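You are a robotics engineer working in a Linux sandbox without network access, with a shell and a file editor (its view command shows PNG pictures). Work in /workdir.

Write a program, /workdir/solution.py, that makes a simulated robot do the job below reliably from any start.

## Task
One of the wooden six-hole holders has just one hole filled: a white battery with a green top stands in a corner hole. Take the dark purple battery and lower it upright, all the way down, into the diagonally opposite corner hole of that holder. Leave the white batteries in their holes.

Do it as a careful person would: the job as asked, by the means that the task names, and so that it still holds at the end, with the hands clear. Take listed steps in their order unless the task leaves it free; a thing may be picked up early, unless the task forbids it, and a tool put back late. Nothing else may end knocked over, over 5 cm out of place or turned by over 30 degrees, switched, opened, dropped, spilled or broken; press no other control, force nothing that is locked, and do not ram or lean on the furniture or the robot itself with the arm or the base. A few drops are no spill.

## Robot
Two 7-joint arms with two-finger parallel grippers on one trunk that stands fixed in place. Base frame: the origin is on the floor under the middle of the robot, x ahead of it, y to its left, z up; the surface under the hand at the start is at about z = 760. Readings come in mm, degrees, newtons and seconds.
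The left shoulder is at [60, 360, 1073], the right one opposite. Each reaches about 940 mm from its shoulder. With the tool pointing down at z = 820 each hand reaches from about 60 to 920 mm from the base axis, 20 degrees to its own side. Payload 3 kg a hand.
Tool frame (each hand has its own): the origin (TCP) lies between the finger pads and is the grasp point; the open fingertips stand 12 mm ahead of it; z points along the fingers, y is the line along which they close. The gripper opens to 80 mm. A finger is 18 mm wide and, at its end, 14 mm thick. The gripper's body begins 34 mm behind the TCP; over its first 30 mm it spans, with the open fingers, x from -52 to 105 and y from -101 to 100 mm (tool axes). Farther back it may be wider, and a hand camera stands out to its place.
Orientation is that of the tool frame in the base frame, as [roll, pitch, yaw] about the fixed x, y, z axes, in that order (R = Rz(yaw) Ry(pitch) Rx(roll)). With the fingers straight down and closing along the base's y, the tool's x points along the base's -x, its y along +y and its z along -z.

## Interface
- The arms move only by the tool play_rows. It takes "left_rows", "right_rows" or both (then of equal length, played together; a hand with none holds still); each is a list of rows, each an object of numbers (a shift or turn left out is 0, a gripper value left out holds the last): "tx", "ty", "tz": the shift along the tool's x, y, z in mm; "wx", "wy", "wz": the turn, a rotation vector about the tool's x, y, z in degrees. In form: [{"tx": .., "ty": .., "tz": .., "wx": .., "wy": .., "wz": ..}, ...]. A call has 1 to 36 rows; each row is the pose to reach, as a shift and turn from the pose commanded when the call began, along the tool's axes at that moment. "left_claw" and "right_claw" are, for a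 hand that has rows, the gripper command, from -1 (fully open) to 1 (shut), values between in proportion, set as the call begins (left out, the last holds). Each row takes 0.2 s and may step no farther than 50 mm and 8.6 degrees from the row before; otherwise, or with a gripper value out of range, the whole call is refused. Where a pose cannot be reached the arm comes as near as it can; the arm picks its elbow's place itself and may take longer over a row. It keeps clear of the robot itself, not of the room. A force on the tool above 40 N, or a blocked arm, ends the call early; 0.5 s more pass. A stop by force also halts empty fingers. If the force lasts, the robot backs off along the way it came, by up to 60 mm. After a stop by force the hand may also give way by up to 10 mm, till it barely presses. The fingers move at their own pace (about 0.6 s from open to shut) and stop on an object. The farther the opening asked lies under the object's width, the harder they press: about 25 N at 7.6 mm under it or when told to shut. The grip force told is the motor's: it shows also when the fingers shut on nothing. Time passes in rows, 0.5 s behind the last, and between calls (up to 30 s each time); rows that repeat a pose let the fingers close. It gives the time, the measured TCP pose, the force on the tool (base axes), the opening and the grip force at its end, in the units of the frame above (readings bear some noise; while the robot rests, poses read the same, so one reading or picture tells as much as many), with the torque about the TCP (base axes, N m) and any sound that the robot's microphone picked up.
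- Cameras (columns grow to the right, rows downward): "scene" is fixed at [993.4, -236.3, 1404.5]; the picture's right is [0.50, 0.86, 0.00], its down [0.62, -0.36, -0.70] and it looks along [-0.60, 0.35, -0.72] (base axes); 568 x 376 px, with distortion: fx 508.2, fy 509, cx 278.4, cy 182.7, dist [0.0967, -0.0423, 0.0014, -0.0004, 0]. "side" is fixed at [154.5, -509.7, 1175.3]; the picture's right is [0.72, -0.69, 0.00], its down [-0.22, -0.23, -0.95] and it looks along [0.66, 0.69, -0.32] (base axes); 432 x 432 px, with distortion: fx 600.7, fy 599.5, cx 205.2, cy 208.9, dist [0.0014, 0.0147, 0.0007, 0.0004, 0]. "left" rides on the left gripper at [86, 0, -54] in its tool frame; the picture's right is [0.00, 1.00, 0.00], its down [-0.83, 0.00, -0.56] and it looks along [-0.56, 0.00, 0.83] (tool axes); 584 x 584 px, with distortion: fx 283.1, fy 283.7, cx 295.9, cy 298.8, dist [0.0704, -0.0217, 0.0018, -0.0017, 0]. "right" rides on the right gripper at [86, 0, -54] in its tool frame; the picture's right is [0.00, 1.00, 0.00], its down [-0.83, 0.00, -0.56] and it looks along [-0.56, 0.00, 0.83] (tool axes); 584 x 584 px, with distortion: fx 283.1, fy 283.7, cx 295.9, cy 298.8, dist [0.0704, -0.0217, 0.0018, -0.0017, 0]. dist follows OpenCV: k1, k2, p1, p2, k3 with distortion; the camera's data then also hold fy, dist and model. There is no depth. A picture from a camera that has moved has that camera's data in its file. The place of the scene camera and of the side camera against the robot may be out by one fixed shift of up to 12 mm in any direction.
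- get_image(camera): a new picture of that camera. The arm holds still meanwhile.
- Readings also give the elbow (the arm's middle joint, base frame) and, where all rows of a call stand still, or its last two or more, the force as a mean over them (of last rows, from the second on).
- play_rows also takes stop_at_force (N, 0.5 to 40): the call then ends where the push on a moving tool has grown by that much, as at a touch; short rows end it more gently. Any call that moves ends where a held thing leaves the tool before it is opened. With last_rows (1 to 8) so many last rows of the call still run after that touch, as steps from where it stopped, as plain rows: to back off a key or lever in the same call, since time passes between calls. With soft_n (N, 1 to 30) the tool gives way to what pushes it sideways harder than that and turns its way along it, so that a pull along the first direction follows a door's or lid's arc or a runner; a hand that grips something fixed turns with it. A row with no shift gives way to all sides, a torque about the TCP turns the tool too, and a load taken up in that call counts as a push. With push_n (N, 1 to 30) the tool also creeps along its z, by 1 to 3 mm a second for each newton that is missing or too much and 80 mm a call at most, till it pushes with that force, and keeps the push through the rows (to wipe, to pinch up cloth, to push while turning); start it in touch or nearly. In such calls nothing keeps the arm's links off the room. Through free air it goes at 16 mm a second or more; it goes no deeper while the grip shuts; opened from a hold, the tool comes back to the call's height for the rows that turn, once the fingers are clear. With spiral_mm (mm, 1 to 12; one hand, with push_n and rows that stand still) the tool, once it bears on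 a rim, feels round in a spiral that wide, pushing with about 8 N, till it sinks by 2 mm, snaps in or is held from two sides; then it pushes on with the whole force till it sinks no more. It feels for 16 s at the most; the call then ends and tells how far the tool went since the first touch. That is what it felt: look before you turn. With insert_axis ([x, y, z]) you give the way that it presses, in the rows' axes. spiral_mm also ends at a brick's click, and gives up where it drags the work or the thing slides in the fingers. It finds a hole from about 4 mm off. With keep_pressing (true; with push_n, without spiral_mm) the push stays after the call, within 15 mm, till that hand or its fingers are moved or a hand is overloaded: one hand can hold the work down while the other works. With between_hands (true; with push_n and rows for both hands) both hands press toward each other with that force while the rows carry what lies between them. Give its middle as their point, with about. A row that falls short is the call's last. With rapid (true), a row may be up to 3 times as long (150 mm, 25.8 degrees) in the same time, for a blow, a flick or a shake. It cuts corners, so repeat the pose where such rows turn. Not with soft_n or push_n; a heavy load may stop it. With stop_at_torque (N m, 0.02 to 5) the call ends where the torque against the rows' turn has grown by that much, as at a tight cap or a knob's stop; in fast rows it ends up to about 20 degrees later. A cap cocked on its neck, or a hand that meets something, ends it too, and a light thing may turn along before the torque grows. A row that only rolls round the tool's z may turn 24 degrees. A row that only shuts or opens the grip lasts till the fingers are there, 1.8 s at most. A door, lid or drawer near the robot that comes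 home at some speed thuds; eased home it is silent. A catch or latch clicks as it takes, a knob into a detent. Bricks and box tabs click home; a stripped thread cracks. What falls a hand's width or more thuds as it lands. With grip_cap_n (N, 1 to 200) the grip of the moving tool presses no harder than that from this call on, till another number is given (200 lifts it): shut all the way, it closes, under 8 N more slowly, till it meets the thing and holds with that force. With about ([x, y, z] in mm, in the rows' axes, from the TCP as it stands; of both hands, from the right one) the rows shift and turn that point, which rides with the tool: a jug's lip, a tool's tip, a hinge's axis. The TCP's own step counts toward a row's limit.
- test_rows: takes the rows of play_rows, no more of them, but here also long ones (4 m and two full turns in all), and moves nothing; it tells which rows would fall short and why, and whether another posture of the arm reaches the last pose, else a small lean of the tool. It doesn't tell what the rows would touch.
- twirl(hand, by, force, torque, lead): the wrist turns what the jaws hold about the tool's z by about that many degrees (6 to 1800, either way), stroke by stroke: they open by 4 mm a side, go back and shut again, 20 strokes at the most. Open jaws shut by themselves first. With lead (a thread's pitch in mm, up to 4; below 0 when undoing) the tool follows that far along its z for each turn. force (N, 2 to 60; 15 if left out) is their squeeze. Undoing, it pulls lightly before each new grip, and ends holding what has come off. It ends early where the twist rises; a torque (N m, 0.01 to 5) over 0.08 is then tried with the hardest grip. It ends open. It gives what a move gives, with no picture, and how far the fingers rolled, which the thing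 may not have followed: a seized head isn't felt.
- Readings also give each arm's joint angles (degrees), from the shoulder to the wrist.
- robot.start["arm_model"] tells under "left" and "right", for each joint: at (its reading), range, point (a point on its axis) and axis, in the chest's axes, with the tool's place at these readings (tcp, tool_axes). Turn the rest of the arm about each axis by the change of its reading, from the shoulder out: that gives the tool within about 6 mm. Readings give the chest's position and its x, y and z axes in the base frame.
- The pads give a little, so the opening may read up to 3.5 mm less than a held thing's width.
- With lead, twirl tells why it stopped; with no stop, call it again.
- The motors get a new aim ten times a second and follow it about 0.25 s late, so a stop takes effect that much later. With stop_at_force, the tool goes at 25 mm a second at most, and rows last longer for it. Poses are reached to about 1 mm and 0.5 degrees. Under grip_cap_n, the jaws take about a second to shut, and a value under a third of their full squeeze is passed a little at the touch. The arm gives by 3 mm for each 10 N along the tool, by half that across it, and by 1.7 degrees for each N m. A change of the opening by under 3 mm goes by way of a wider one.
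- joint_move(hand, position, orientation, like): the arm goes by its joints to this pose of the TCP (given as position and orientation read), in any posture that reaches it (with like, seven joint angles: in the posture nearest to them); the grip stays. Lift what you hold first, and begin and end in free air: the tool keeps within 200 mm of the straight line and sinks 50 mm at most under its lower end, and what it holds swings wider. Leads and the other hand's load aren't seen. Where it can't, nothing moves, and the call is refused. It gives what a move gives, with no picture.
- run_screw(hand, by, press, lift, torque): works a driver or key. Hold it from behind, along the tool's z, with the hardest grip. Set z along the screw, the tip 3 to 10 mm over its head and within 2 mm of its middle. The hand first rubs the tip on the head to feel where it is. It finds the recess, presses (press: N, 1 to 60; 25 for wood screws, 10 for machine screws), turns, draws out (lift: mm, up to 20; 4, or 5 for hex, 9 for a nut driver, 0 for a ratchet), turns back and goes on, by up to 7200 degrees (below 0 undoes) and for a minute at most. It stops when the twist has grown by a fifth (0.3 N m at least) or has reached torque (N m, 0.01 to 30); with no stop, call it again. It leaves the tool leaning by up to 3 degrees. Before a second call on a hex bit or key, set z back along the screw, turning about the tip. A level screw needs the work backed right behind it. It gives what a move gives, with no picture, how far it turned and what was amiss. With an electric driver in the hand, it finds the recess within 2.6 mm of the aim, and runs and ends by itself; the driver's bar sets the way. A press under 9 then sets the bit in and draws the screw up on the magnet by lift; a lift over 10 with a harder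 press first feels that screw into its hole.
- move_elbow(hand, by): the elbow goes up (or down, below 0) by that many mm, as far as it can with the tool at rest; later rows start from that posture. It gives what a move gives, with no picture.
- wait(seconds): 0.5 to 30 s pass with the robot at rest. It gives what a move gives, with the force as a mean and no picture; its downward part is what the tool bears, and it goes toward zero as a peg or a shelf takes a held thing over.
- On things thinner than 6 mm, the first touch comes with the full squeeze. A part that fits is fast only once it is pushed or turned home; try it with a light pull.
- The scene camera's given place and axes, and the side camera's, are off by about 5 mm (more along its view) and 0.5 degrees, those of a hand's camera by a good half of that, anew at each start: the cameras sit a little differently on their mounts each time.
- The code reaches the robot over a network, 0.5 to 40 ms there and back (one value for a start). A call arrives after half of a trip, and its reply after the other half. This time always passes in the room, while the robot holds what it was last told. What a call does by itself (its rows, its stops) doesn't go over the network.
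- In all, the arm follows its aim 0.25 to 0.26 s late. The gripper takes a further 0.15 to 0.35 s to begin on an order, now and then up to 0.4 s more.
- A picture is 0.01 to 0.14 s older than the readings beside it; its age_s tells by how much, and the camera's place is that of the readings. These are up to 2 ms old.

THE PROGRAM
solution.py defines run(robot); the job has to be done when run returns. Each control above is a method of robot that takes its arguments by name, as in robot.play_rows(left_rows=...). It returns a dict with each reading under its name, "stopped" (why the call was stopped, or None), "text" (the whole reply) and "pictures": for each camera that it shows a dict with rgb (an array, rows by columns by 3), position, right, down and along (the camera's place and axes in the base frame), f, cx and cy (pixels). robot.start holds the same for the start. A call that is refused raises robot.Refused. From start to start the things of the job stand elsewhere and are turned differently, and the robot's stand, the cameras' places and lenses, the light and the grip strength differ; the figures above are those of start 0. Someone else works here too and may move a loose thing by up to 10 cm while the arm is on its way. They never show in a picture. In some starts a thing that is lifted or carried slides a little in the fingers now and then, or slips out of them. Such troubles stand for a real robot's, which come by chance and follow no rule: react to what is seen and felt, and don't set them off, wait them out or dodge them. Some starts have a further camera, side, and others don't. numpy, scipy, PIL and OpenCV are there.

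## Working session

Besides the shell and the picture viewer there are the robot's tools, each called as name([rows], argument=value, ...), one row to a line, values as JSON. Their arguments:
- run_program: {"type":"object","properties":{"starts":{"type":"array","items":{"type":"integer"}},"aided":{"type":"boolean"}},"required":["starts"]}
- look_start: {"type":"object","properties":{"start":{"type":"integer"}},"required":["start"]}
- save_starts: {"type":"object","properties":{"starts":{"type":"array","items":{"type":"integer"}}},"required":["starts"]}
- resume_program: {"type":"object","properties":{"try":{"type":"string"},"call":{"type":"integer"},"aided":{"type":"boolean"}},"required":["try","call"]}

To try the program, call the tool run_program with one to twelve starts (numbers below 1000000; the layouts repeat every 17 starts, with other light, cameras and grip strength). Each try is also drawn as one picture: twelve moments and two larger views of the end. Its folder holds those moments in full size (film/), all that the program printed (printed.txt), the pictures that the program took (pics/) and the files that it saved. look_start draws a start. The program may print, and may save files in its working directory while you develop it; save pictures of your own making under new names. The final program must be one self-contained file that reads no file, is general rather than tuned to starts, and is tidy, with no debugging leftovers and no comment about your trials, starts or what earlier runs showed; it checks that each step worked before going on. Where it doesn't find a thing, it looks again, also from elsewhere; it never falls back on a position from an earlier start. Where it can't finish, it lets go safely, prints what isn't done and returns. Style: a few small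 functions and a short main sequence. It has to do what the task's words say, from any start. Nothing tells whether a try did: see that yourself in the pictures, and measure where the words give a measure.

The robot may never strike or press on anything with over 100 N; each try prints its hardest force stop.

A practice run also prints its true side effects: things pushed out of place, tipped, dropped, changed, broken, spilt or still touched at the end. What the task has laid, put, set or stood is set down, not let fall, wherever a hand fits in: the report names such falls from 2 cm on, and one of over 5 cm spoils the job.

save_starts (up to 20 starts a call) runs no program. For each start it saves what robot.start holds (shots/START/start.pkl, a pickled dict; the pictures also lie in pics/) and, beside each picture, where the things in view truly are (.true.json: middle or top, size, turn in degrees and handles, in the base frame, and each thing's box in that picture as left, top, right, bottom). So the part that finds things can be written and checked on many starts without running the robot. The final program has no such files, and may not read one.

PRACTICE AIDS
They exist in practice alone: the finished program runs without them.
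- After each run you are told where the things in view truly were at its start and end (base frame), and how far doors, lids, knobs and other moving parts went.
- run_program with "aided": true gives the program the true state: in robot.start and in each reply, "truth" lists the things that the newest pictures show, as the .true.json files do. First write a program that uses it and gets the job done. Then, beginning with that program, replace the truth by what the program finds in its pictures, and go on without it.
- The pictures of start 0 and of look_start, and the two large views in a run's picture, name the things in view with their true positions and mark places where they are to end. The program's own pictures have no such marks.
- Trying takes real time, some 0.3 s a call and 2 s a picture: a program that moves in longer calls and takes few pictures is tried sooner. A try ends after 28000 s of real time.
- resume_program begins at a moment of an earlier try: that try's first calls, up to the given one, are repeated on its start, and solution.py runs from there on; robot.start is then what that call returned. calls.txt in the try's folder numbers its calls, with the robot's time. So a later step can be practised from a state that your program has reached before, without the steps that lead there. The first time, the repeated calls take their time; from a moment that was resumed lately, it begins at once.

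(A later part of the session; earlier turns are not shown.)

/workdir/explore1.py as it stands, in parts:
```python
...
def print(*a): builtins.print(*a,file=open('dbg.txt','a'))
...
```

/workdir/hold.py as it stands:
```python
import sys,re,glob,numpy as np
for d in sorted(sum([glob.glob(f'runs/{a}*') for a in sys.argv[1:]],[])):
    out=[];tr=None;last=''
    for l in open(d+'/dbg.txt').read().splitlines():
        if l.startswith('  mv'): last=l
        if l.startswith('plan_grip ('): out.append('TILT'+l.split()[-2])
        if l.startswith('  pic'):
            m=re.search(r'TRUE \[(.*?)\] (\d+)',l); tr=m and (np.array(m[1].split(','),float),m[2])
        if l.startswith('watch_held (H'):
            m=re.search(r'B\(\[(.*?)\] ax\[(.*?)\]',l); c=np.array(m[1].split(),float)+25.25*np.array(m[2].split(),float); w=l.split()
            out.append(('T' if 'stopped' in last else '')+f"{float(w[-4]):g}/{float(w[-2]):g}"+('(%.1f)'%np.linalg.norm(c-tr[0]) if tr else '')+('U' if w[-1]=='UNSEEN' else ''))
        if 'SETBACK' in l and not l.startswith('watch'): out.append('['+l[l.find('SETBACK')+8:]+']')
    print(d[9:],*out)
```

run_program(starts=[0,3,11,15,13,10,9,2], aided=true)

```text
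start 0: the program ran to its end; ended at 145 s after 87 calls; force stops 0; side effects: none; picture: runs/020_start0/film.png
truly, at the start (base frame, mm): alkaline battery middle [696.0, -13.0, 816.0], turned -90.0 degrees; wooden battery holder front right hole top [680.0, -25.0, 763.0], turned -90.0 degrees; torch head middle [490.0, -300.0, 821.0], turned -90.0 degrees; pocket torch middle [490.0, -300.0, 785.0], turned -90.0 degrees; first label right end middle [567.0, 153.0, 760.0], turned to -0.0 degrees (shut -150.0, open 150.0); paper label middle [567.0, 176.0, 760.0], turned -90.0 degrees; first label left end middle [567.0, 198.0, 760.0], turned to -0.0 degrees (shut -150.0, open 150.0); second label left end middle [524.0, 82.0, 760.0], turned to -0.0 degrees (shut -150.0, open 150.0); fourth label right end middle [527.0, -201.0, 760.0], turned to -0.0 degrees (shut -150.0, open 150.0); tester button middle [511.0, 295.0, 781.0], slid to -0.0 (shut 0.0, open 2.0); paper label middle [527.0, -178.0, 760.0], turned -90.0 degrees; paper label middle [524.0, 60.0, 760.0], turned -90.0 degrees; motor rig first spring contact middle [654.0, -392.0, 775.0], slid to -0.0 (shut 0.0, open 4.0); fourth label left end middle [527.0, -156.0, 760.0], turned to -0.0 degrees (shut -150.0, open 150.0); rechargeable battery middle [490.0, -380.0, 788.0], turned 10.0 degrees; second label right end middle [524.0, 37.0, 760.0], turned to -0.0 degrees (shut -150.0, open 150.0)
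truly, at the end (base frame, mm): alkaline battery middle [679.0, -26.0, 788.0], turned -89.0 degrees; wooden battery holder front right hole top [680.0, -26.0, 763.0], turned -90.0 degrees; torch head middle [490.0, -300.0, 821.0], turned -90.0 degrees; rechargeable battery middle [490.0, -380.0, 788.0], turned 10.0 degrees; tester first spring contact middle [501.0, 335.0, 787.0], slid to -0.0 (shut 0.0, open 4.0); rechargeable battery middle [490.0, -410.0, 788.0], turned 80.0 degrees; torch button middle [478.0, -300.0, 786.0], slid to -0.0 (shut 0.0, open 2.0); rechargeable battery middle [490.0, -440.0, 788.0], turned 150.0 degrees; pocket torch middle [490.0, -300.0, 785.0], turned -90.0 degrees; tester button middle [511.0, 295.0, 781.0], slid to -0.0 (shut 0.0, open 2.0); rechargeables rack middle [505.0, -410.0, 775.0], turned -90.0 degrees; battery tester middle [515.0, 315.0, 777.0], turned -90.0 degrees; zinc carbon battery middle [495.0, 408.0, 770.0], turned 90.0 degrees; small wooden box middle [495.0, 430.0, 776.0], turned -90.0 degrees; recycling tub lid middle [510.0, 560.0, 841.0], turned -90.0 degrees; zinc carbon battery middle [495.0, 430.0, 770.0], turned -90.0 degrees
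truly, parts that move: first label right end turns from -150 (shut) to 150 (open) degrees: -0 at the start, -0 to -0 on the way, -0 at the end; first label left end turns from -150 (shut) to 150 (open) degrees: -0 at the start, -0 to -0 on the way, -0 at the end; second label left end turns from -150 (shut) to 150 (open) degrees: -0 at the start, -0 to -0 on the way, -0 at the end; fourth label right end turns from -150 (shut) to 150 (open) degrees: -0 at the start, -0 to -0 on the way, -0 at the end; tester button slides from 0 (shut) to 2 (open) mm: -0 at the start, -0 to -0 on the way, -0 at the end; motor rig first spring contact slides from 0 (shut) to 4 (open) mm: -0 at the start, -0 to -0 on the way, -0 at the end; fourth label left end turns from -150 (shut) to 150 (open) degrees: -0 at the start, -0 to -0 on the way, -0 at the end; second label right end turns from -150 (shut) to 150 (open) degrees: -0 at the start, -0 to -0 on the way, -0 at the end
Setback: the battery is no longer where it was.
Done: the purple battery is seated in the corner opposite the green-topped one.

start 3: the program ran to its end; ended at 177 s after 101 calls; force stops 0; side effects: none; picture: runs/020_start3/film.png
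truly, at the start (base frame, mm): alkaline battery middle [728.0, -58.0, 816.0], turned -90.0 degrees; wooden battery holder front right hole top [712.0, -70.0, 763.0], turned -90.0 degrees; torch head middle [490.0, -300.0, 821.0], turned -90.0 degrees; first label right end middle [567.0, 154.0, 760.0], turned to -0.0 degrees (shut -150.0, open 150.0); paper label middle [567.0, 176.0, 760.0], turned -90.0 degrees; first label left end middle [567.0, 198.0, 760.0], turned to -0.0 degrees (shut -150.0, open 150.0); torch button middle [478.0, -300.0, 786.0], slid to -0.0 (shut 0.0, open 2.0); pocket torch middle [490.0, -300.0, 785.0], turned -90.0 degrees; rechargeable battery middle [490.0, -380.0, 788.0], turned 10.0 degrees; second label left end middle [524.0, 82.0, 760.0], turned to -0.0 degrees (shut -150.0, open 150.0); paper label middle [524.0, 60.0, 760.0], turned -90.0 degrees; rechargeable battery middle [490.0, -410.0, 788.0], turned 80.0 degrees; tester button middle [511.0, 295.0, 781.0], slid to -0.0 (shut 0.0, open 2.0); second label right end middle [524.0, 38.0, 760.0], turned to -0.0 degrees (shut -150.0, open 150.0); rechargeables rack middle [505.0, -410.0, 775.0], turned -90.0 degrees; motor rig first spring contact middle [654.0, -392.0, 775.0], slid to -0.0 (shut 0.0, open 4.0)
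truly, at the end (base frame, mm): alkaline battery middle [712.0, -66.0, 788.0], turned -89.0 degrees; wooden battery holder front right hole top [712.0, -66.0, 763.0], turned -90.0 degrees; torch head middle [490.0, -300.0, 821.0], turned -90.0 degrees; rechargeable battery middle [490.0, -380.0, 788.0], turned 10.0 degrees; tester first spring contact middle [501.0, 335.0, 787.0], slid to -0.0 (shut 0.0, open 4.0); rechargeable battery middle [490.0, -410.0, 788.0], turned 80.0 degrees; torch button middle [478.0, -300.0, 786.0], slid to -0.0 (shut 0.0, open 2.0); rechargeable battery middle [490.0, -440.0, 788.0], turned 150.0 degrees; pocket torch middle [490.0, -300.0, 785.0], turned -90.0 degrees; tester button middle [511.0, 295.0, 781.0], slid to -0.0 (shut 0.0, open 2.0); rechargeables rack middle [505.0, -410.0, 775.0], turned -90.0 degrees; battery tester middle [515.0, 315.0, 777.0], turned -90.0 degrees; small wooden box middle [495.0, 430.0, 776.0], turned -90.0 degrees; zinc carbon battery middle [495.0, 430.0, 770.0], turned -90.0 degrees; recycling tub lid middle [510.0, 560.0, 841.0], turned -90.0 degrees; charger start button middle [594.0, 405.0, 787.0], slid to -0.0 (shut 0.0, open 2.0)
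truly, parts that move: first label right end turns from -150 (shut) to 150 (open) degrees: -0 at the start, -0 to -0 on the way, -0 at the end; first label left end turns from -150 (shut) to 150 (open) degrees: -0 at the start, -0 to -0 on the way, -0 at the end; torch button slides from 0 (shut) to 2 (open) mm: -0 at the start, -0 to -0 on the way, -0 at the end; second label left end turns from -150 (shut) to 150 (open) degrees: -0 at the start, -0 to -0 on the way, -0 at the end; tester button slides from 0 (shut) to 2 (open) mm: -0 at the start, -0 to -0 on the way, -0 at the end; second label right end turns from -150 (shut) to 150 (open) degrees: -0 at the start, -0 to -0 on the way, -0 at the end; motor rig first spring contact slides from 0 (shut) to 4 (open) mm: -0 at the start, -0 to -0 on the way, -0 at the end; tester first spring contact slides from 0 (shut) to 4 (open) mm: -0 at the start, -0 to -0 on the way, -0 at the end
Setback: the battery is no longer where it was.
Setback: the battery has slid down to the fingertips.
Done: the purple battery is seated in the corner opposite the green-topped one.

start 11: the program ran to its end; ended at 77 s after 48 calls; force stops 0; side effects: none; picture: runs/020_start11/film.png
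truly, at the start (base frame, mm): alkaline battery middle [728.0, 122.0, 816.0], turned -90.0 degrees; wooden battery holder front right hole top [712.0, 110.0, 763.0], turned -90.0 degrees; tester first spring contact middle [501.0, 335.0, 787.0], slid to -0.0 (shut 0.0, open 4.0); tester button middle [511.0, 295.0, 781.0], slid to -0.0 (shut 0.0, open 2.0); battery tester middle [515.0, 315.0, 777.0], turned -90.0 degrees; charger start button middle [594.0, 405.0, 787.0], slid to -0.0 (shut 0.0, open 2.0); zinc carbon battery middle [495.0, 408.0, 770.0], turned 90.0 degrees; small wooden box middle [495.0, 430.0, 776.0], turned -90.0 degrees; zinc carbon battery middle [495.0, 430.0, 770.0], turned -90.0 degrees; charger fourth spring contact middle [628.0, 405.0, 793.0], slid to -0.0 (shut 0.0, open 4.0); zinc carbon battery middle [495.0, 452.0, 770.0], turned -90.0 degrees; charger third spring contact middle [628.0, 435.0, 793.0], slid to -0.0 (shut 0.0, open 4.0); charger second spring contact middle [628.0, 465.0, 793.0], slid to -0.0 (shut 0.0, open 4.0); recycling tub lid middle [510.0, 560.0, 841.0], turned -90.0 degrees; battery charger middle [630.0, 450.0, 780.0], turned -90.0 degrees; charger first spring contact middle [628.0, 495.0, 793.0], slid to -0.0 (shut 0.0, open 4.0)
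truly, at the end (base frame, mm): alkaline battery middle [713.0, 110.0, 788.0], turned -87.0 degrees; wooden battery holder front right hole top [712.0, 110.0, 763.0], turned -90.0 degrees; torch head middle [490.0, -300.0, 821.0], turned -90.0 degrees; rechargeable battery middle [490.0, -380.0, 788.0], turned 10.0 degrees; tester first spring contact middle [501.0, 335.0, 787.0], slid to -0.0 (shut 0.0, open 4.0); rechargeable battery middle [490.0, -410.0, 788.0], turned 80.0 degrees; torch button middle [478.0, -300.0, 786.0], slid to -0.0 (shut 0.0, open 2.0); rechargeable battery middle [490.0, -440.0, 788.0], turned 150.0 degrees; pocket torch middle [490.0, -300.0, 785.0], turned -90.0 degrees; tester button middle [511.0, 295.0, 781.0], slid to -0.0 (shut 0.0, open 2.0); rechargeables rack middle [505.0, -410.0, 775.0], turned -90.0 degrees; battery tester middle [515.0, 315.0, 777.0], turned -90.0 degrees; small wooden box middle [495.0, 430.0, 776.0], turned -90.0 degrees; zinc carbon battery middle [495.0, 430.0, 770.0], turned -90.0 degrees; recycling tub lid middle [510.0, 560.0, 841.0], turned -90.0 degrees; zinc carbon battery middle [495.0, 452.0, 770.0], turned -90.0 degrees
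truly, parts that move: tester first spring contact slides from 0 (shut) to 4 (open) mm: -0 at the start, -0 to -0 on the way, -0 at the end; tester button slides from 0 (shut) to 2 (open) mm: -0 at the start, -0 to -0 on the way, -0 at the end; charger start button slides from 0 (shut) to 2 (open) mm: -0 at the start, -0 to -0 on the way, -0 at the end; charger fourth spring contact slides from 0 (shut) to 4 (open) mm: -0 at the start, -0 to -0 on the way, -0 at the end; charger third spring contact slides from 0 (shut) to 4 (open) mm: -0 at the start, -0 to -0 on the way, -0 at the end; charger second spring contact slides from 0 (shut) to 4 (open) mm: -0 at the start, -0 to -0 on the way, -0 at the end; charger first spring contact slides from 0 (shut) to 4 (open) mm: -0 at the start, -0 to -0 on the way, -0 at the end; first label left end turns from -150 (shut) to 150 (open) degrees: -0 at the start, -0 to -0 on the way, -0 at the end
Done: the purple battery is seated in the corner opposite the green-topped one.

start 15: the program ran to its end; ended at 223 s after 183 calls; force stops 0; side effects: none; picture: runs/020_start15/film.png
truly, at the start (base frame, mm): alkaline battery middle [728.0, 90.0, 816.0], turned -90.0 degrees; wooden battery holder front right hole top [712.0, 78.0, 763.0], turned -90.0 degrees; torch head middle [490.0, -300.0, 821.0], turned -90.0 degrees; tester button middle [511.0, 295.0, 781.0], slid to -0.0 (shut 0.0, open 2.0); paper label middle [527.0, -178.0, 760.0], turned -90.0 degrees; fourth label right end middle [527.0, -201.0, 760.0], turned to -0.0 degrees (shut -150.0, open 150.0); fourth label left end middle [527.0, -156.0, 760.0], turned to -0.0 degrees (shut -150.0, open 150.0); tester first spring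 contact middle [501.0, 335.0, 787.0], slid to -0.0 (shut 0.0, open 4.0); battery tester middle [515.0, 315.0, 777.0], turned -90.0 degrees; square wooden frame middle [724.0, -173.0, 761.0], turned -90.0 degrees; first label left end middle [567.0, 198.0, 760.0], turned to -0.0 degrees (shut -150.0, open 150.0); third label right end middle [524.0, -83.0, 760.0], turned to -0.0 degrees (shut -150.0, open 150.0); paper label middle [567.0, 176.0, 760.0], turned -90.0 degrees; pocket torch middle [490.0, -300.0, 785.0], turned -90.0 degrees; torch button middle [478.0, -300.0, 786.0], slid to -0.0 (shut 0.0, open 2.0); paper label middle [524.0, -60.0, 760.0], turned -90.0 degrees
truly, at the end (base frame, mm): alkaline battery middle [713.0, 76.0, 788.0], turned -89.0 degrees; wooden battery holder front right hole top [712.0, 77.0, 763.0], turned -89.0 degrees; torch head middle [490.0, -300.0, 821.0], turned -90.0 degrees; tester first spring contact middle [501.0, 335.0, 787.0], slid to -0.0 (shut 0.0, open 4.0); rechargeable battery middle [490.0, -380.0, 788.0], turned 10.0 degrees; rechargeable battery middle [490.0, -410.0, 788.0], turned 80.0 degrees; torch button middle [478.0, -300.0, 786.0], slid to -0.0 (shut 0.0, open 2.0); rechargeable battery middle [490.0, -440.0, 788.0], turned 150.0 degrees; tester button middle [511.0, 295.0, 781.0], slid to -0.0 (shut 0.0, open 2.0); pocket torch middle [490.0, -300.0, 785.0], turned -90.0 degrees; battery tester middle [515.0, 315.0, 777.0], turned -90.0 degrees; zinc carbon battery middle [495.0, 408.0, 770.0], turned 90.0 degrees; rechargeables rack middle [505.0, -410.0, 775.0], turned -90.0 degrees; small wooden box middle [495.0, 430.0, 776.0], turned -90.0 degrees; zinc carbon battery middle [495.0, 430.0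, 770.0], turned -90.0 degrees; charger start button middle [594.0, 405.0, 787.0], slid to -0.0 (shut 0.0, open 2.0)
truly, parts that move: tester button slides from 0 (shut) to 2 (open) mm: -0 at the start, -0 to -0 on the way, -0 at the end; fourth label right end turns from -150 (shut) to 150 (open) degrees: -0 at the start, -0 to -0 on the way, -0 at the end; fourth label left end turns from -150 (shut) to 150 (open) degrees: -0 at the start, -0 to -0 on the way, -0 at the end; tester first spring contact slides from 0 (shut) to 4 (open) mm: -0 at the start, -0 to -0 on the way, -0 at the end; first label left end turns from -150 (shut) to 150 (open) degrees: -0 at the start, -0 to -0 on the way, -0 at the end; third label right end turns from -150 (shut) to 150 (open) degrees: -0 at the start, -0 to -0 on the way, -0 at the end; torch button slides from 0 (shut) to 2 (open) mm: -0 at the start, -0 to -0 on the way, -0 at the end; first label right end turns from -150 (shut) to 150 (open) degrees: -0 at the start, -0 to -0 on the way, -0 at the end
Setback: the battery would not enter the hole.
Done: the purple battery is seated in the corner opposite the green-topped one.

start 13: the program ran to its end; ended at 145 s after 102 calls; force stops 0; side effects: none; picture: runs/020_start13/film.png
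truly, at the start (base frame, mm): alkaline battery middle [778.0, 62.0, 816.0], turned -90.0 degrees; wooden battery holder front right hole top [762.0, 50.0, 763.0], turned -90.0 degrees; tester button middle [561.0, 295.0, 781.0], slid to -0.0 (shut 0.0, open 2.0); tester first spring contact middle [551.0, 335.0, 787.0], slid to -0.0 (shut 0.0, open 4.0); battery tester middle [565.0, 315.0, 777.0], turned -90.0 degrees; first label left end middle [617.0, 198.0, 760.0], turned to -0.0 degrees (shut -150.0, open 150.0); paper label middle [617.0, 176.0, 760.0], turned -90.0 degrees; first label right end middle [617.0, 154.0, 760.0], turned to -0.0 degrees (shut -150.0, open 150.0); second label left end middle [574.0, 82.0, 760.0], turned to -0.0 degrees (shut -150.0, open 150.0); paper label middle [574.0, 60.0, 760.0], turned -90.0 degrees; torch head middle [540.0, -300.0, 821.0], turned -90.0 degrees; second label right end middle [574.0, 38.0, 760.0], turned to -0.0 degrees (shut -150.0, open 150.0); zinc carbon battery middle [545.0, 408.0, 770.0], turned 90.0 degrees; fourth label left end middle [577.0, -156.0, 760.0], turned to -0.0 degrees (shut -150.0, open 150.0); paper label middle [577.0, -178.0, 760.0], turned -90.0 degrees; fourth label right end middle [577.0, -201.0, 760.0], turned to -0.0 degrees (shut -150.0, open 150.0)
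truly, at the end (base frame, mm): alkaline battery middle [759.0, 47.0, 788.0], turned -89.0 degrees; wooden battery holder front right hole top [759.0, 47.0, 763.0], turned -90.0 degrees; torch head middle [540.0, -300.0, 821.0], turned -90.0 degrees; rechargeable battery middle [540.0, -380.0, 788.0], turned 10.0 degrees; tester first spring contact middle [551.0, 335.0, 787.0], slid to -0.0 (shut 0.0, open 4.0); rechargeable battery middle [540.0, -410.0, 788.0], turned 80.0 degrees; torch button middle [528.0, -300.0, 786.0], slid to -0.0 (shut 0.0, open 2.0); rechargeable battery middle [540.0, -440.0, 788.0], turned 150.0 degrees; pocket torch middle [540.0, -300.0, 785.0], turned -90.0 degrees; tester button middle [561.0, 295.0, 781.0], slid to -0.0 (shut 0.0, open 2.0); rechargeables rack middle [555.0, -410.0, 775.0], turned -90.0 degrees; small wooden box middle [545.0, 430.0, 776.0], turned -90.0 degrees; battery tester middle [565.0, 315.0, 777.0], turned -90.0 degrees; recycling tub lid middle [560.0, 560.0, 841.0], turned -90.0 degrees; charger start button middle [644.0, 405.0, 787.0], slid to -0.0 (shut 0.0, open 2.0); battery recycling tub middle [560.0, 560.0, 801.0], turned -90.0 degrees
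truly, parts that move: tester button slides from 0 (shut) to 2 (open) mm: -0 at the start, -0 to -0 on the way, -0 at the end; tester first spring contact slides from 0 (shut) to 4 (open) mm: -0 at the start, -0 to -0 on the way, -0 at the end; first label left end turns from -150 (shut) to 150 (open) degrees: -0 at the start, -0 to -0 on the way, -0 at the end; first label right end turns from -150 (shut) to 150 (open) degrees: -0 at the start, -0 to -0 on the way, -0 at the end; second label left end turns from -150 (shut) to 150 (open) degrees: -0 at the start, -0 to -0 on the way, -0 at the end; second label right end turns from -150 (shut) to 150 (open) degrees: -0 at the start, -0 to -0 on the way, -0 at the end; fourth label left end turns from -150 (shut) to 150 (open) degrees: -0 at the start, -0 to -0 on the way, -0 at the end; fourth label right end turns from -150 (shut) to 150 (open) degrees: -0 at the start, -0 to -0 on the way, -0 at the end
Setback: the battery has slid down to the fingertips.
Done: the purple battery is seated in the corner opposite the green-topped one.

start 10: the program ran to its end; ended at 115 s after 74 calls; force stops 0; side effects: none; picture: runs/020_start10/film.png
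truly, at the start (base frame, mm): alkaline battery middle [849.0, -63.0, 816.0], turned -90.0 degrees; wooden battery holder front right hole top [833.0, -75.0, 763.0], turned -90.0 degrees; charger fourth spring contact middle [628.0, 355.0, 793.0], slid to -0.0 (shut 0.0, open 4.0); charger start button middle [594.0, 355.0, 787.0], slid to -0.0 (shut 0.0, open 2.0); torch head middle [490.0, -350.0, 821.0], turned -90.0 degrees; charger third spring contact middle [628.0, 385.0, 793.0], slid to -0.0 (shut 0.0, open 4.0); charger second spring contact middle [628.0, 415.0, 793.0], slid to -0.0 (shut 0.0, open 4.0); tester first spring contact middle [501.0, 285.0, 787.0], slid to -0.0 (shut 0.0, open 4.0); battery charger middle [630.0, 400.0, 780.0], turned -90.0 degrees; tester button middle [511.0, 245.0, 781.0], slid to -0.0 (shut 0.0, open 2.0); battery tester middle [515.0, 265.0, 777.0], turned -90.0 degrees; fourth label right end middle [527.0, -251.0, 760.0], turned to -0.0 degrees (shut -150.0, open 150.0); paper label middle [527.0, -228.0, 760.0], turned -90.0 degrees; charger first spring contact middle [628.0, 445.0, 793.0], slid to -0.0 (shut 0.0, open 4.0); fourth label left end middle [527.0, -206.0, 760.0], turned to -0.0 degrees (shut -150.0, open 150.0); torch button middle [478.0, -350.0, 786.0], slid to -0.0 (shut 0.0, open 2.0)
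truly, at the end (base frame, mm): alkaline battery middle [834.0, -75.0, 788.0], turned -91.0 degrees; wooden battery holder front right hole top [833.0, -75.0, 763.0], turned -90.0 degrees; torch head middle [490.0, -350.0, 821.0], turned -90.0 degrees; recycling tub lid middle [510.0, 510.0, 841.0], turned -90.0 degrees; torch button middle [478.0, -350.0, 786.0], slid to -0.0 (shut 0.0, open 2.0); tester first spring contact middle [501.0, 285.0, 787.0], slid to -0.0 (shut 0.0, open 4.0); pocket torch middle [490.0, -350.0, 785.0], turned -90.0 degrees; rechargeable battery middle [490.0, -430.0, 788.0], turned 10.0 degrees; small wooden box middle [495.0, 380.0, 776.0], turned -90.0 degrees; zinc carbon battery middle [495.0, 358.0, 770.0], turned 90.0 degrees; zinc carbon battery middle [495.0, 380.0, 770.0], turned -90.0 degrees; zinc carbon battery middle [495.0, 402.0, 770.0], turned -90.0 degrees; rechargeable battery middle [490.0, -460.0, 788.0], turned 80.0 degrees; charger start button middle [594.0, 355.0, 787.0], slid to -0.0 (shut 0.0, open 2.0); tester button middle [511.0, 245.0, 781.0], slid to -0.0 (shut 0.0, open 2.0); charger fourth spring contact middle [628.0, 355.0, 793.0], slid to -0.0 (shut 0.0, open 4.0)
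truly, parts that move: charger fourth spring contact slides from 0 (shut) to 4 (open) mm: -0 at the start, -0 to -0 on the way, -0 at the end; charger start button slides from 0 (shut) to 2 (open) mm: -0 at the start, -0 to -0 on the way, -0 at the end; charger third spring contact slides from 0 (shut) to 4 (open) mm: -0 at the start, -0 to -0 on the way, -0 at the end; charger second spring contact slides from 0 (shut) to 4 (open) mm: -0 at the start, -0 to -0 on the way, -0 at the end; tester first spring contact slides from 0 (shut) to 4 (open) mm: -0 at the start, -0 to -0 on the way, -0 at the end; tester button slides from 0 (shut) to 2 (open) mm: -0 at the start, -0 to -0 on the way, -0 at the end; fourth label right end turns from -150 (shut) to 150 (open) degrees: -0 at the start, -0 to -0 on the way, -0 at the end; charger first spring contact slides from 0 (shut) to 4 (open) mm: -0 at the start, -0 to -0 on the way, -0 at the end
Setback: the battery has slid down to the fingertips.
Done: the purple battery is seated in the corner opposite the green-topped one.

start 9: the program ran to its end; ended at 146 s after 88 calls; force stops 0; side effects: none; picture: runs/020_start9/film.png
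truly, at the start (base frame, mm): alkaline battery middle [728.0, 166.0, 816.0], turned -90.0 degrees; wooden battery holder front right hole top [712.0, 154.0, 763.0], turned -90.0 degrees; tester first spring contact middle [501.0, 335.0, 787.0], slid to -0.0 (shut 0.0, open 4.0); tester button middle [511.0, 295.0, 781.0], slid to -0.0 (shut 0.0, open 2.0); battery tester middle [515.0, 315.0, 777.0], turned -90.0 degrees; charger start button middle [594.0, 405.0, 787.0], slid to -0.0 (shut 0.0, open 2.0); charger fourth spring contact middle [628.0, 405.0, 793.0], slid to -0.0 (shut 0.0, open 4.0); charger third spring contact middle [628.0, 435.0, 793.0], slid to -0.0 (shut 0.0, open 4.0); third label left end middle [524.0, -38.0, 760.0], turned to -0.0 degrees (shut -150.0, open 150.0); zinc carbon battery middle [495.0, 408.0, 770.0], turned 90.0 degrees; paper label middle [524.0, -60.0, 760.0], turned -90.0 degrees; third label right end middle [524.0, -83.0, 760.0], turned to -0.0 degrees (shut -150.0, open 150.0); long wooden template middle [546.0, 0.0, 761.0], turned -90.0 degrees; small wooden box middle [495.0, 430.0, 776.0], turned -90.0 degrees; zinc carbon battery middle [495.0, 430.0, 770.0], turned -90.0 degrees; second label right end middle [524.0, 38.0, 760.0], turned to -0.0 degrees (shut -150.0, open 150.0)
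truly, at the end (base frame, mm): alkaline battery middle [713.0, 153.0, 788.0], turned -91.0 degrees; wooden battery holder front right hole top [712.0, 154.0, 763.0], turned -90.0 degrees; torch head middle [490.0, -300.0, 821.0], turned -90.0 degrees; rechargeable battery middle [490.0, -380.0, 788.0], turned 10.0 degrees; tester first spring contact middle [501.0, 335.0, 787.0], slid to -0.0 (shut 0.0, open 4.0); rechargeable battery middle [490.0, -410.0, 788.0], turned 80.0 degrees; torch button middle [478.0, -300.0, 786.0], slid to -0.0 (shut 0.0, open 2.0); rechargeable battery middle [490.0, -440.0, 788.0], turned 150.0 degrees; pocket torch middle [490.0, -300.0, 785.0], turned -90.0 degrees; tester button middle [511.0, 295.0, 781.0], slid to -0.0 (shut 0.0, open 2.0); rechargeables rack middle [505.0, -410.0, 775.0], turned -90.0 degrees; battery tester middle [515.0, 315.0, 777.0], turned -90.0 degrees; small wooden box middle [495.0, 430.0, 776.0], turned -90.0 degrees; recycling tub lid middle [510.0, 560.0, 841.0], turned -90.0 degrees; charger start button middle [594.0, 405.0, 787.0], slid to -0.0 (shut 0.0, open 2.0); zinc carbon battery middle [495.0, 430.0, 770.0], turned -90.0 degrees
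truly, parts that move: tester first spring contact slides from 0 (shut) to 4 (open) mm: -0 at the start, -0 to -0 on the way, -0 at the end; tester button slides from 0 (shut) to 2 (open) mm: -0 at the start, -0 to -0 on the way, -0 at the end; charger start button slides from 0 (shut) to 2 (open) mm: -0 at the start, -0 to -0 on the way, -0 at the end; charger fourth spring contact slides from 0 (shut) to 4 (open) mm: -0 at the start, -0 to -0 on the way, -0 at the end; charger third spring contact slides from 0 (shut) to 4 (open) mm: -0 at the start, -0 to -0 on the way, -0 at the end; third label left end turns from -150 (shut) to 150 (open) degrees: -0 at the start, -0 to -0 on the way, -0 at the end; third label right end turns from -150 (shut) to 150 (open) degrees: -0 at the start, -0 to -0 on the way, -0 at the end; second label right end turns from -150 (shut) to 150 (open) degrees: -0 at the start, -0 to -0 on the way, -0 at the end
Setback: the battery is no longer where it was.
Done: the purple battery is seated in the corner opposite the green-topped one.

start 2: the program ran to its end; ended at 172 s after 107 calls; force stops 0; side effects: none; picture: runs/020_start2/film.png
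truly, at the start (base frame, mm): alkaline battery middle [713.0, 94.0, 816.0], turned -92.0 degrees; wooden battery holder front right hole top [712.0, 80.0, 763.0], turned -90.0 degrees; torch head middle [490.0, -300.0, 821.0], turned -90.0 degrees; fourth label left end middle [527.0, -156.0, 760.0], turned to -0.0 degrees (shut -150.0, open 150.0); paper label middle [527.0, -178.0, 760.0], turned -90.0 degrees; fourth label right end middle [527.0, -201.0, 760.0], turned to -0.0 degrees (shut -150.0, open 150.0); third label right end middle [524.0, -83.0, 760.0], turned to -0.0 degrees (shut -150.0, open 150.0); paper label middle [524.0, -60.0, 760.0], turned -90.0 degrees; torch button middle [478.0, -300.0, 786.0], slid to -0.0 (shut 0.0, open 2.0); pocket torch middle [490.0, -300.0, 785.0], turned -90.0 degrees; third label left end middle [524.0, -38.0, 760.0], turned to -0.0 degrees (shut -150.0, open 150.0); tester first spring contact middle [501.0, 335.0, 787.0], slid to -0.0 (shut 0.0, open 4.0); tester button middle [511.0, 295.0, 781.0], slid to -0.0 (shut 0.0, open 2.0); long wooden template middle [546.0, 0.0, 761.0], turned -90.0 degrees; battery tester middle [515.0, 315.0, 777.0], turned -90.0 degrees; square wooden frame middle [724.0, -173.0, 761.0], turned -90.0 degrees
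truly, at the end (base frame, mm): alkaline battery middle [713.0, 80.0, 788.0], turned -77.0 degrees; wooden battery holder front right hole top [712.0, 80.0, 763.0], turned -90.0 degrees; torch head middle [490.0, -300.0, 821.0], turned -90.0 degrees; rechargeable battery middle [490.0, -380.0, 788.0], turned 10.0 degrees; tester first spring contact middle [501.0, 335.0, 787.0], slid to -0.0 (shut 0.0, open 4.0); rechargeable battery middle [490.0, -410.0, 788.0], turned 80.0 degrees; torch button middle [478.0, -300.0, 786.0], slid to -0.0 (shut 0.0, open 2.0); rechargeable battery middle [490.0, -440.0, 788.0], turned 150.0 degrees; pocket torch middle [490.0, -300.0, 785.0], turned -90.0 degrees; tester button middle [511.0, 295.0, 781.0], slid to -0.0 (shut 0.0, open 2.0); battery tester middle [515.0, 315.0, 777.0], turned -90.0 degrees; rechargeables rack middle [505.0, -410.0, 775.0], turned -90.0 degrees; small wooden box middle [495.0, 430.0, 776.0], turned -90.0 degrees; zinc carbon battery middle [495.0, 430.0, 770.0], turned -90.0 degrees; recycling tub lid middle [510.0, 560.0, 841.0], turned -90.0 degrees; charger start button middle [594.0, 405.0, 787.0], slid to -0.0 (shut 0.0, open 2.0)
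truly, parts that move: fourth label left end turns from -150 (shut) to 150 (open) degrees: -0 at the start, -0 to -0 on the way, -0 at the end; fourth label right end turns from -150 (shut) to 150 (open) degrees: -0 at the start, -0 to -0 on the way, -0 at the end; third label right end turns from -150 (shut) to 150 (open) degrees: -0 at the start, -0 to -0 on the way, -0 at the end; torch button slides from 0 (shut) to 2 (open) mm: -0 at the start, -0 to -0 on the way, -0 at the end; third label left end turns from -150 (shut) to 150 (open) degrees: -0 at the start, -0 to -0 on the way, -0 at the end; tester first spring contact slides from 0 (shut) to 4 (open) mm: -0 at the start, -0 to -0 on the way, -0 at the end; tester button slides from 0 (shut) to 2 (open) mm: -0 at the start, -0 to -0 on the way, -0 at the end; motor rig first spring contact slides from 0 (shut) to 4 (open) mm: -0 at the start, -0 to -0 on the way, -0 at the end
Setback: the battery is no longer where it was.
Setback: the battery has slid down to the fingertips.
Done: the purple battery is seated in the corner opposite the green-topped one.
```

```bash
cd /workdir && python hold.py 020
```

```text
start0 TILT0 TILT0 TILT0 -0.5/-0.5(1.8) -0.5/0(2.6) -0/0.5(2.0) T-0.5/0(1.8) -0.5/0.5(1.9) -0.5/0(2.1) T-0.5/0(1.4) -0.5/0(2.1) T-0.5/-0.5(1.4) -0/0.5(2.1) -0.5/0(1.7) T-0.5/-3(2.0)
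start10 TILT16 14.5/-1(2.4) [the battery has slid down to the fingertips] TILT16 -0.5/0.5(0.1) -0/-0.5(0.7) -0/-0.5(0.4) -0/-0.5(0.4) T0/0(0.6) -0.5/-0.5(0.6) T-0.5/-2.5(1.3)
start11 TILT0 3/-9.5(0.3) 3.5/-9.5(1.4) 3/-10(0.5) T3/-8.5(0.9) 3/-10(0.7) T3/-10(1.4)
start13 TILT0 9/-5.5(3.4) 12.5/-3(1.9) [the battery has slid down to the fingertips] TILT0 0/1(0.3) -0.5/0.5(0.7) 0/1(0.8) -0.5/-0.5(0.3) -0.5/-1(0.9) -0.5/-0.5(0.6) T-0.5/-0.5(0.7) -0.5/0.5(0.7) T-0.5/-1(0.8) -1/-1(0.5) -0.5/-0.5(0.3) -0.5/-0.5(0.6) -0.5/-1(0.4) T-0.5/0(0.6) -0.5/-0.5(0.5) T-0.5/-0.5(0.6) -0.5/-0.5(0.9) -0.5/-0.5(0.4) T0/2(0.5)
start15 TILT0 2.5/8.5(0.9) 2/7(1.2) 2/6.5(0.8) 2/7.5(1.0) 2/7(1.3) 2/6.5(0.7) T2/9(0.4) 2/7(0.7) 2/7(0.7) 2/8.5(0.3) 2/7(0.5) 2/7(0.8) T2.5/9.5(0.4) 2/7(0.9) 2.5/7.5(1.1) 2.5/8.5(1.1) 2/7.5(0.4) 2/7(0.6) T2.5/10(0.9) 2/7(0.8) T2/9(0.4) 2/7.5(0.1) 2/7(0.7) 2/8(0.6) 2/7.5(0.6) 2/7(0.5) T2/8(0.4) 2/7.5(0.9) 2/8(0.7) 2/7(0.8) T2.5/9(0.6) 2/6.5(1.2) 2.5/8(1.0) 2.5/8.5(1.1) 1.5/6.5(0.6) 2/8(0.6) T2.5/10.5(1.1) 2/8(0.3) 2/7(1.3) 2/8(0.9) 2/6(1.6) 2/8.5(1.0) T2/9.5(0.7) 2.5/8(1.3) 2/7.5(1.0) 2/6.5(1.5) 2/7(1.0) T2.5/10(0.7) 2/8(1.0) 2/7.5(0.5) T2/7(0.7) [the battery would not enter the hole] TILT0 0/1.5(1.3) 0/0(1.0) 0/0.5(1.2) -0.5/-0.5(1.1) -0.5/-0.5(1.4) 0/1(1.3) T0/0.5(0.4)
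start2 TILT0 TILT0 TILT0 8/3.5(3.1) 8/4(3.0) 8/3.5(3.0) 10/0(0.6) 9.5/1.5(1.3) 10/1.5(1.0) T10/1(0.8) 10.5/0.5(0.8) [the battery has slid down to the fingertips] TILT0 -0.5/-0.5(1.3) 0/0(0.7) T-0/-0.5(1.2)
start3 TILT0 -0.5/0(0.8) -0.5/0(0.9) T-0.5/0(0.5) -0.5/-0.5(0.5) T-0.5/0.5(1.4)U TILT0 TILT0 21.5/12(14.8) [the battery has slid down to the fingertips] TILT0 0/-1(0.9) 0/0(0.6) 0/0(0.8) T0/-1.5(1.1)
start9 TILT0 TILT0 TILT0 -0/0.5(1.1) 0/0(1.0) 0/0(0.9) 0/0(0.6) 0/0(0.2) 0/0(0.4) T-0.5/-0.5(1.2) 0/0(0.4) T0/0(0.7) 0/0(0.7) T0.5/0(1.0) 0/0(1.0) T-0/0.5(0.5)
```

```bash
cd /workdir && cp core.py solution.py && (python -m pyflakes solution.py 2>&1 | head) ; python - <<'E'
import ast,re
s=open('solution.py').read(); t=ast.parse(s)
names=[n.name for n in ast.walk(t) if isinstance(n,(ast.FunctionDef,ast.ClassDef))]+[x.id for n in t.body if isinstance(n,ast.Assign) for x in n.targets]
print('used once only:',[n for n in names if len(re.findall(r'\b'+n+r'\b',s))<2])
print(max(map(len,s.splitlines())), 'open(' in s)
print([(n,n%17) for n in (8004,8021,18000+17-18000%17+14,9001,9102,9203,9304,9405,9506,9607,9708,9809)])
E
```

```text
python3.13: No module named pyflakes
used once only: ['run']
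124 False
[(8004, 14), (8021, 14), (18017, 14), (9001, 8), (9102, 7), (9203, 6), (9304, 5), (9405, 4), (9506, 3), (9607, 2), (9708, 1), (9809, 0)]
```

run_program(starts=[8004,8021,18017,9001,9102,9203,9304,9405,9506,9607,9708,9809])

```text
start 8004: the program ran to its end; ended at 75 s after 46 calls; force stops 0; side effects: none; picture: runs/021_start8004/film.png
truly, at the start (base frame, mm): alkaline battery middle [878.0, -13.0, 816.0], turned -90.0 degrees; wooden battery holder front right hole top [862.0, -25.0, 763.0], turned -90.0 degrees; torch head middle [540.0, -300.0, 821.0], turned -90.0 degrees; torch button middle [528.0, -300.0, 786.0], slid to -0.0 (shut 0.0, open 2.0); pocket torch middle [540.0, -300.0, 785.0], turned -90.0 degrees; fourth label right end middle [577.0, -201.0, 760.0], turned to -0.0 degrees (shut -150.0, open 150.0); paper label middle [577.0, -178.0, 760.0], turned -90.0 degrees; fourth label left end middle [577.0, -156.0, 760.0], turned to -0.0 degrees (shut -150.0, open 150.0); rechargeable battery middle [540.0, -380.0, 788.0], turned 10.0 degrees; third label right end middle [574.0, -83.0, 760.0], turned to -0.0 degrees (shut -150.0, open 150.0); tester button middle [561.0, 295.0, 781.0], slid to -0.0 (shut 0.0, open 2.0); rechargeable battery middle [540.0, -410.0, 788.0], turned 80.0 degrees; tester first spring contact middle [551.0, 335.0, 787.0], slid to -0.0 (shut 0.0, open 4.0); paper label middle [574.0, -60.0, 760.0], turned -90.0 degrees; battery tester middle [565.0, 315.0, 777.0], turned -90.0 degrees; rechargeables rack middle [555.0, -410.0, 775.0], turned -90.0 degrees
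truly, at the end (base frame, mm): alkaline battery middle [861.0, -24.0, 788.0], turned -94.0 degrees; wooden battery holder front right hole top [861.0, -25.0, 763.0], turned -91.0 degrees; torch head middle [540.0, -300.0, 821.0], turned -90.0 degrees; rechargeable battery middle [540.0, -380.0, 788.0], turned 10.0 degrees; tester first spring contact middle [551.0, 335.0, 787.0], slid to -0.0 (shut 0.0, open 4.0); rechargeable battery middle [540.0, -410.0, 788.0], turned 80.0 degrees; torch button middle [528.0, -300.0, 786.0], slid to -0.0 (shut 0.0, open 2.0); rechargeable battery middle [540.0, -440.0, 788.0], turned 150.0 degrees; pocket torch middle [540.0, -300.0, 785.0], turned -90.0 degrees; tester button middle [561.0, 295.0, 781.0], slid to -0.0 (shut 0.0, open 2.0); zinc carbon battery middle [545.0, 408.0, 770.0], turned 90.0 degrees; rechargeables rack middle [555.0, -410.0, 775.0], turned -90.0 degrees; battery tester middle [565.0, 315.0, 777.0], turned -90.0 degrees; small wooden box middle [545.0, 430.0, 776.0], turned -90.0 degrees; zinc carbon battery middle [545.0, 430.0, 770.0], turned -90.0 degrees; recycling tub lid middle [560.0, 560.0, 841.0], turned -90.0 degrees
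truly, parts that move: torch button slides from 0 (shut) to 2 (open) mm: -0 at the start, -0 to -0 on the way, -0 at the end; fourth label right end turns from -150 (shut) to 150 (open) degrees: -0 at the start, -0 to -0 on the way, -0 at the end; fourth label left end turns from -150 (shut) to 150 (open) degrees: -0 at the start, -0 to -0 on the way, -0 at the end; third label right end turns from -150 (shut) to 150 (open) degrees: -0 at the start, -0 to -0 on the way, -0 at the end; tester button slides from 0 (shut) to 2 (open) mm: -0 at the start, -0 to -0 on the way, -0 at the end; tester first spring contact slides from 0 (shut) to 4 (open) mm: -0 at the start, -0 to -0 on the way, -0 at the end; third label left end turns from -150 (shut) to 150 (open) degrees: -0 at the start, -0 to -0 on the way, -0 at the end; second label right end turns from -150 (shut) to 150 (open) degrees: -0 at the start, -0 to -0 on the way, -0 at the end
Done: the purple battery is seated in the corner opposite the green-topped one.

start 8021: the program ran to its end; ended at 68 s after 42 calls; force stops 0; side effects: none; picture: runs/021_start8021/film.png
truly, at the start (base frame, mm): alkaline battery middle [878.0, -13.0, 816.0], turned -90.0 degrees; wooden battery holder front right hole top [862.0, -25.0, 763.0], turned -90.0 degrees; torch head middle [540.0, -300.0, 821.0], turned -90.0 degrees; torch button middle [528.0, -300.0, 786.0], slid to -0.0 (shut 0.0, open 2.0); pocket torch middle [540.0, -300.0, 785.0], turned -90.0 degrees; fourth label right end middle [577.0, -201.0, 760.0], turned to -0.0 degrees (shut -150.0, open 150.0); paper label middle [577.0, -178.0, 760.0], turned -90.0 degrees; fourth label left end middle [577.0, -156.0, 760.0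], turned to -0.0 degrees (shut -150.0, open 150.0); rechargeable battery middle [540.0, -380.0, 788.0], turned 10.0 degrees; tester button middle [561.0, 295.0, 781.0], slid to -0.0 (shut 0.0, open 2.0); second label left end middle [574.0, 82.0, 760.0], turned to -0.0 degrees (shut -150.0, open 150.0); tester first spring contact middle [551.0, 335.0, 787.0], slid to -0.0 (shut 0.0, open 4.0); paper label middle [617.0, 176.0, 760.0], turned -90.0 degrees; first label right end middle [617.0, 154.0, 760.0], turned to -0.0 degrees (shut -150.0, open 150.0); first label left end middle [617.0, 198.0, 760.0], turned to -0.0 degrees (shut -150.0, open 150.0); rechargeable battery middle [540.0, -410.0, 788.0], turned 80.0 degrees
truly, at the end (base frame, mm): alkaline battery middle [862.0, -25.0, 788.0], turned -90.0 degrees; wooden battery holder front right hole top [862.0, -25.0, 763.0], turned -90.0 degrees; torch head middle [540.0, -300.0, 821.0], turned -90.0 degrees; rechargeable battery middle [540.0, -380.0, 788.0], turned 10.0 degrees; rechargeable battery middle [540.0, -410.0, 788.0], turned 80.0 degrees; tester first spring contact middle [551.0, 335.0, 787.0], slid to -0.0 (shut 0.0, open 4.0); torch button middle [528.0, -300.0, 786.0], slid to -0.0 (shut 0.0, open 2.0); rechargeable battery middle [540.0, -440.0, 788.0], turned 150.0 degrees; pocket torch middle [540.0, -300.0, 785.0], turned -90.0 degrees; tester button middle [561.0, 295.0, 781.0], slid to -0.0 (shut 0.0, open 2.0); rechargeables rack middle [555.0, -410.0, 775.0], turned -90.0 degrees; zinc carbon battery middle [545.0, 408.0, 770.0], turned 90.0 degrees; battery tester middle [565.0, 315.0, 777.0], turned -90.0 degrees; small wooden box middle [545.0, 430.0, 776.0], turned -90.0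 degrees; zinc carbon battery middle [545.0, 430.0, 770.0], turned -90.0 degrees; recycling tub lid middle [560.0, 560.0, 841.0], turned -90.0 degrees
truly, parts that move: torch button slides from 0 (shut) to 2 (open) mm: -0 at the start, -0 to -0 on the way, -0 at the end; fourth label right end turns from -150 (shut) to 150 (open) degrees: -0 at the start, -0 to -0 on the way, -0 at the end; fourth label left end turns from -150 (shut) to 150 (open) degrees: -0 at the start, -0 to -0 on the way, -0 at the end; tester button slides from 0 (shut) to 2 (open) mm: -0 at the start, -0 to -0 on the way, -0 at the end; second label left end turns from -150 (shut) to 150 (open) degrees: -0 at the start, -0 to -0 on the way, -0 at the end; tester first spring contact slides from 0 (shut) to 4 (open) mm: -0 at the start, -0 to -0 on the way, -0 at the end; first label right end turns from -150 (shut) to 150 (open) degrees: -0 at the start, -0 to -0 on the way, -0 at the end; first label left end turns from -150 (shut) to 150 (open) degrees: -0 at the start, -0 to -0 on the way, -0 at the end
Done: the purple battery is seated in the corner opposite the green-topped one.

start 18017: the program ran to its end; ended at 64 s after 37 calls; force stops 0; side effects: none; picture: runs/021_start18017/film.png
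truly, at the start (base frame, mm): alkaline battery middle [878.0, -13.0, 816.0], turned -90.0 degrees; wooden battery holder front right hole top [862.0, -25.0, 763.0], turned -90.0 degrees; torch head middle [540.0, -300.0, 821.0], turned -90.0 degrees; torch button middle [528.0, -300.0, 786.0], slid to -0.0 (shut 0.0, open 2.0); pocket torch middle [540.0, -300.0, 785.0], turned -90.0 degrees; rechargeable battery middle [540.0, -380.0, 788.0], turned 10.0 degrees; fourth label right end middle [577.0, -201.0, 760.0], turned to -0.0 degrees (shut -150.0, open 150.0); paper label middle [577.0, -178.0, 760.0], turned -90.0 degrees; fourth label left end middle [577.0, -156.0, 760.0], turned to -0.0 degrees (shut -150.0, open 150.0); rechargeable battery middle [540.0, -410.0, 788.0], turned 80.0 degrees; rechargeables rack middle [555.0, -410.0, 775.0], turned -90.0 degrees; rechargeable battery middle [540.0, -440.0, 788.0], turned 150.0 degrees; third label right end middle [574.0, -83.0, 760.0], turned to -0.0 degrees (shut -150.0, open 150.0); tester button middle [561.0, 295.0, 781.0], slid to -0.0 (shut 0.0, open 2.0); paper label middle [574.0, -60.0, 760.0], turned -90.0 degrees; tester first spring contact middle [551.0, 335.0, 787.0], slid to -0.0 (shut 0.0, open 4.0)
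truly, at the end (base frame, mm): alkaline battery middle [862.0, -24.0, 788.0], turned -90.0 degrees; wooden battery holder front right hole top [862.0, -25.0, 763.0], turned -90.0 degrees; torch head middle [540.0, -300.0, 821.0], turned -90.0 degrees; rechargeable battery middle [540.0, -380.0, 788.0], turned 10.0 degrees; tester first spring contact middle [551.0, 335.0, 787.0], slid to -0.0 (shut 0.0, open 4.0); rechargeable battery middle [540.0, -410.0, 788.0], turned 80.0 degrees; torch button middle [528.0, -300.0, 786.0], slid to -0.0 (shut 0.0, open 2.0); rechargeable battery middle [540.0, -440.0, 788.0], turned 150.0 degrees; pocket torch middle [540.0, -300.0, 785.0], turned -90.0 degrees; tester button middle [561.0, 295.0, 781.0], slid to -0.0 (shut 0.0, open 2.0); zinc carbon battery middle [545.0, 408.0, 770.0], turned 90.0 degrees; rechargeables rack middle [555.0, -410.0, 775.0], turned -90.0 degrees; battery tester middle [565.0, 315.0, 777.0], turned -90.0 degrees; small wooden box middle [545.0, 430.0, 776.0], turned -90.0 degrees; zinc carbon battery middle [545.0, 430.0, 770.0], turned -90.0 degrees; recycling tub lid middle [560.0, 560.0, 841.0], turned -90.0 degrees
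truly, parts that move: torch button slides from 0 (shut) to 2 (open) mm: -0 at the start, -0 to -0 on the way, -0 at the end; fourth label right end turns from -150 (shut) to 150 (open) degrees: -0 at the start, -0 to -0 on the way, -0 at the end; fourth label left end turns from -150 (shut) to 150 (open) degrees: -0 at the start, -0 to -0 on the way, -0 at the end; third label right end turns from -150 (shut) to 150 (open) degrees: -0 at the start, -0 to -0 on the way, -0 at the end; tester button slides from 0 (shut) to 2 (open) mm: -0 at the start, -0 to -0 on the way, -0 at the end; tester first spring contact slides from 0 (shut) to 4 (open) mm: -0 at the start, -0 to -0 on the way, -0 at the end; third label left end turns from -150 (shut) to 150 (open) degrees: -0 at the start, -0 to -0 on the way, -0 at the end; second label right end turns from -150 (shut) to 150 (open) degrees: -0 at the start, -0 to -0 on the way, -0 at the end
Done: the purple battery is seated in the corner opposite the green-topped one.

start 9001: the program ran to its end; ended at 81 s after 57 calls; force stops 0; side effects: none; picture: runs/021_start9001/film.png
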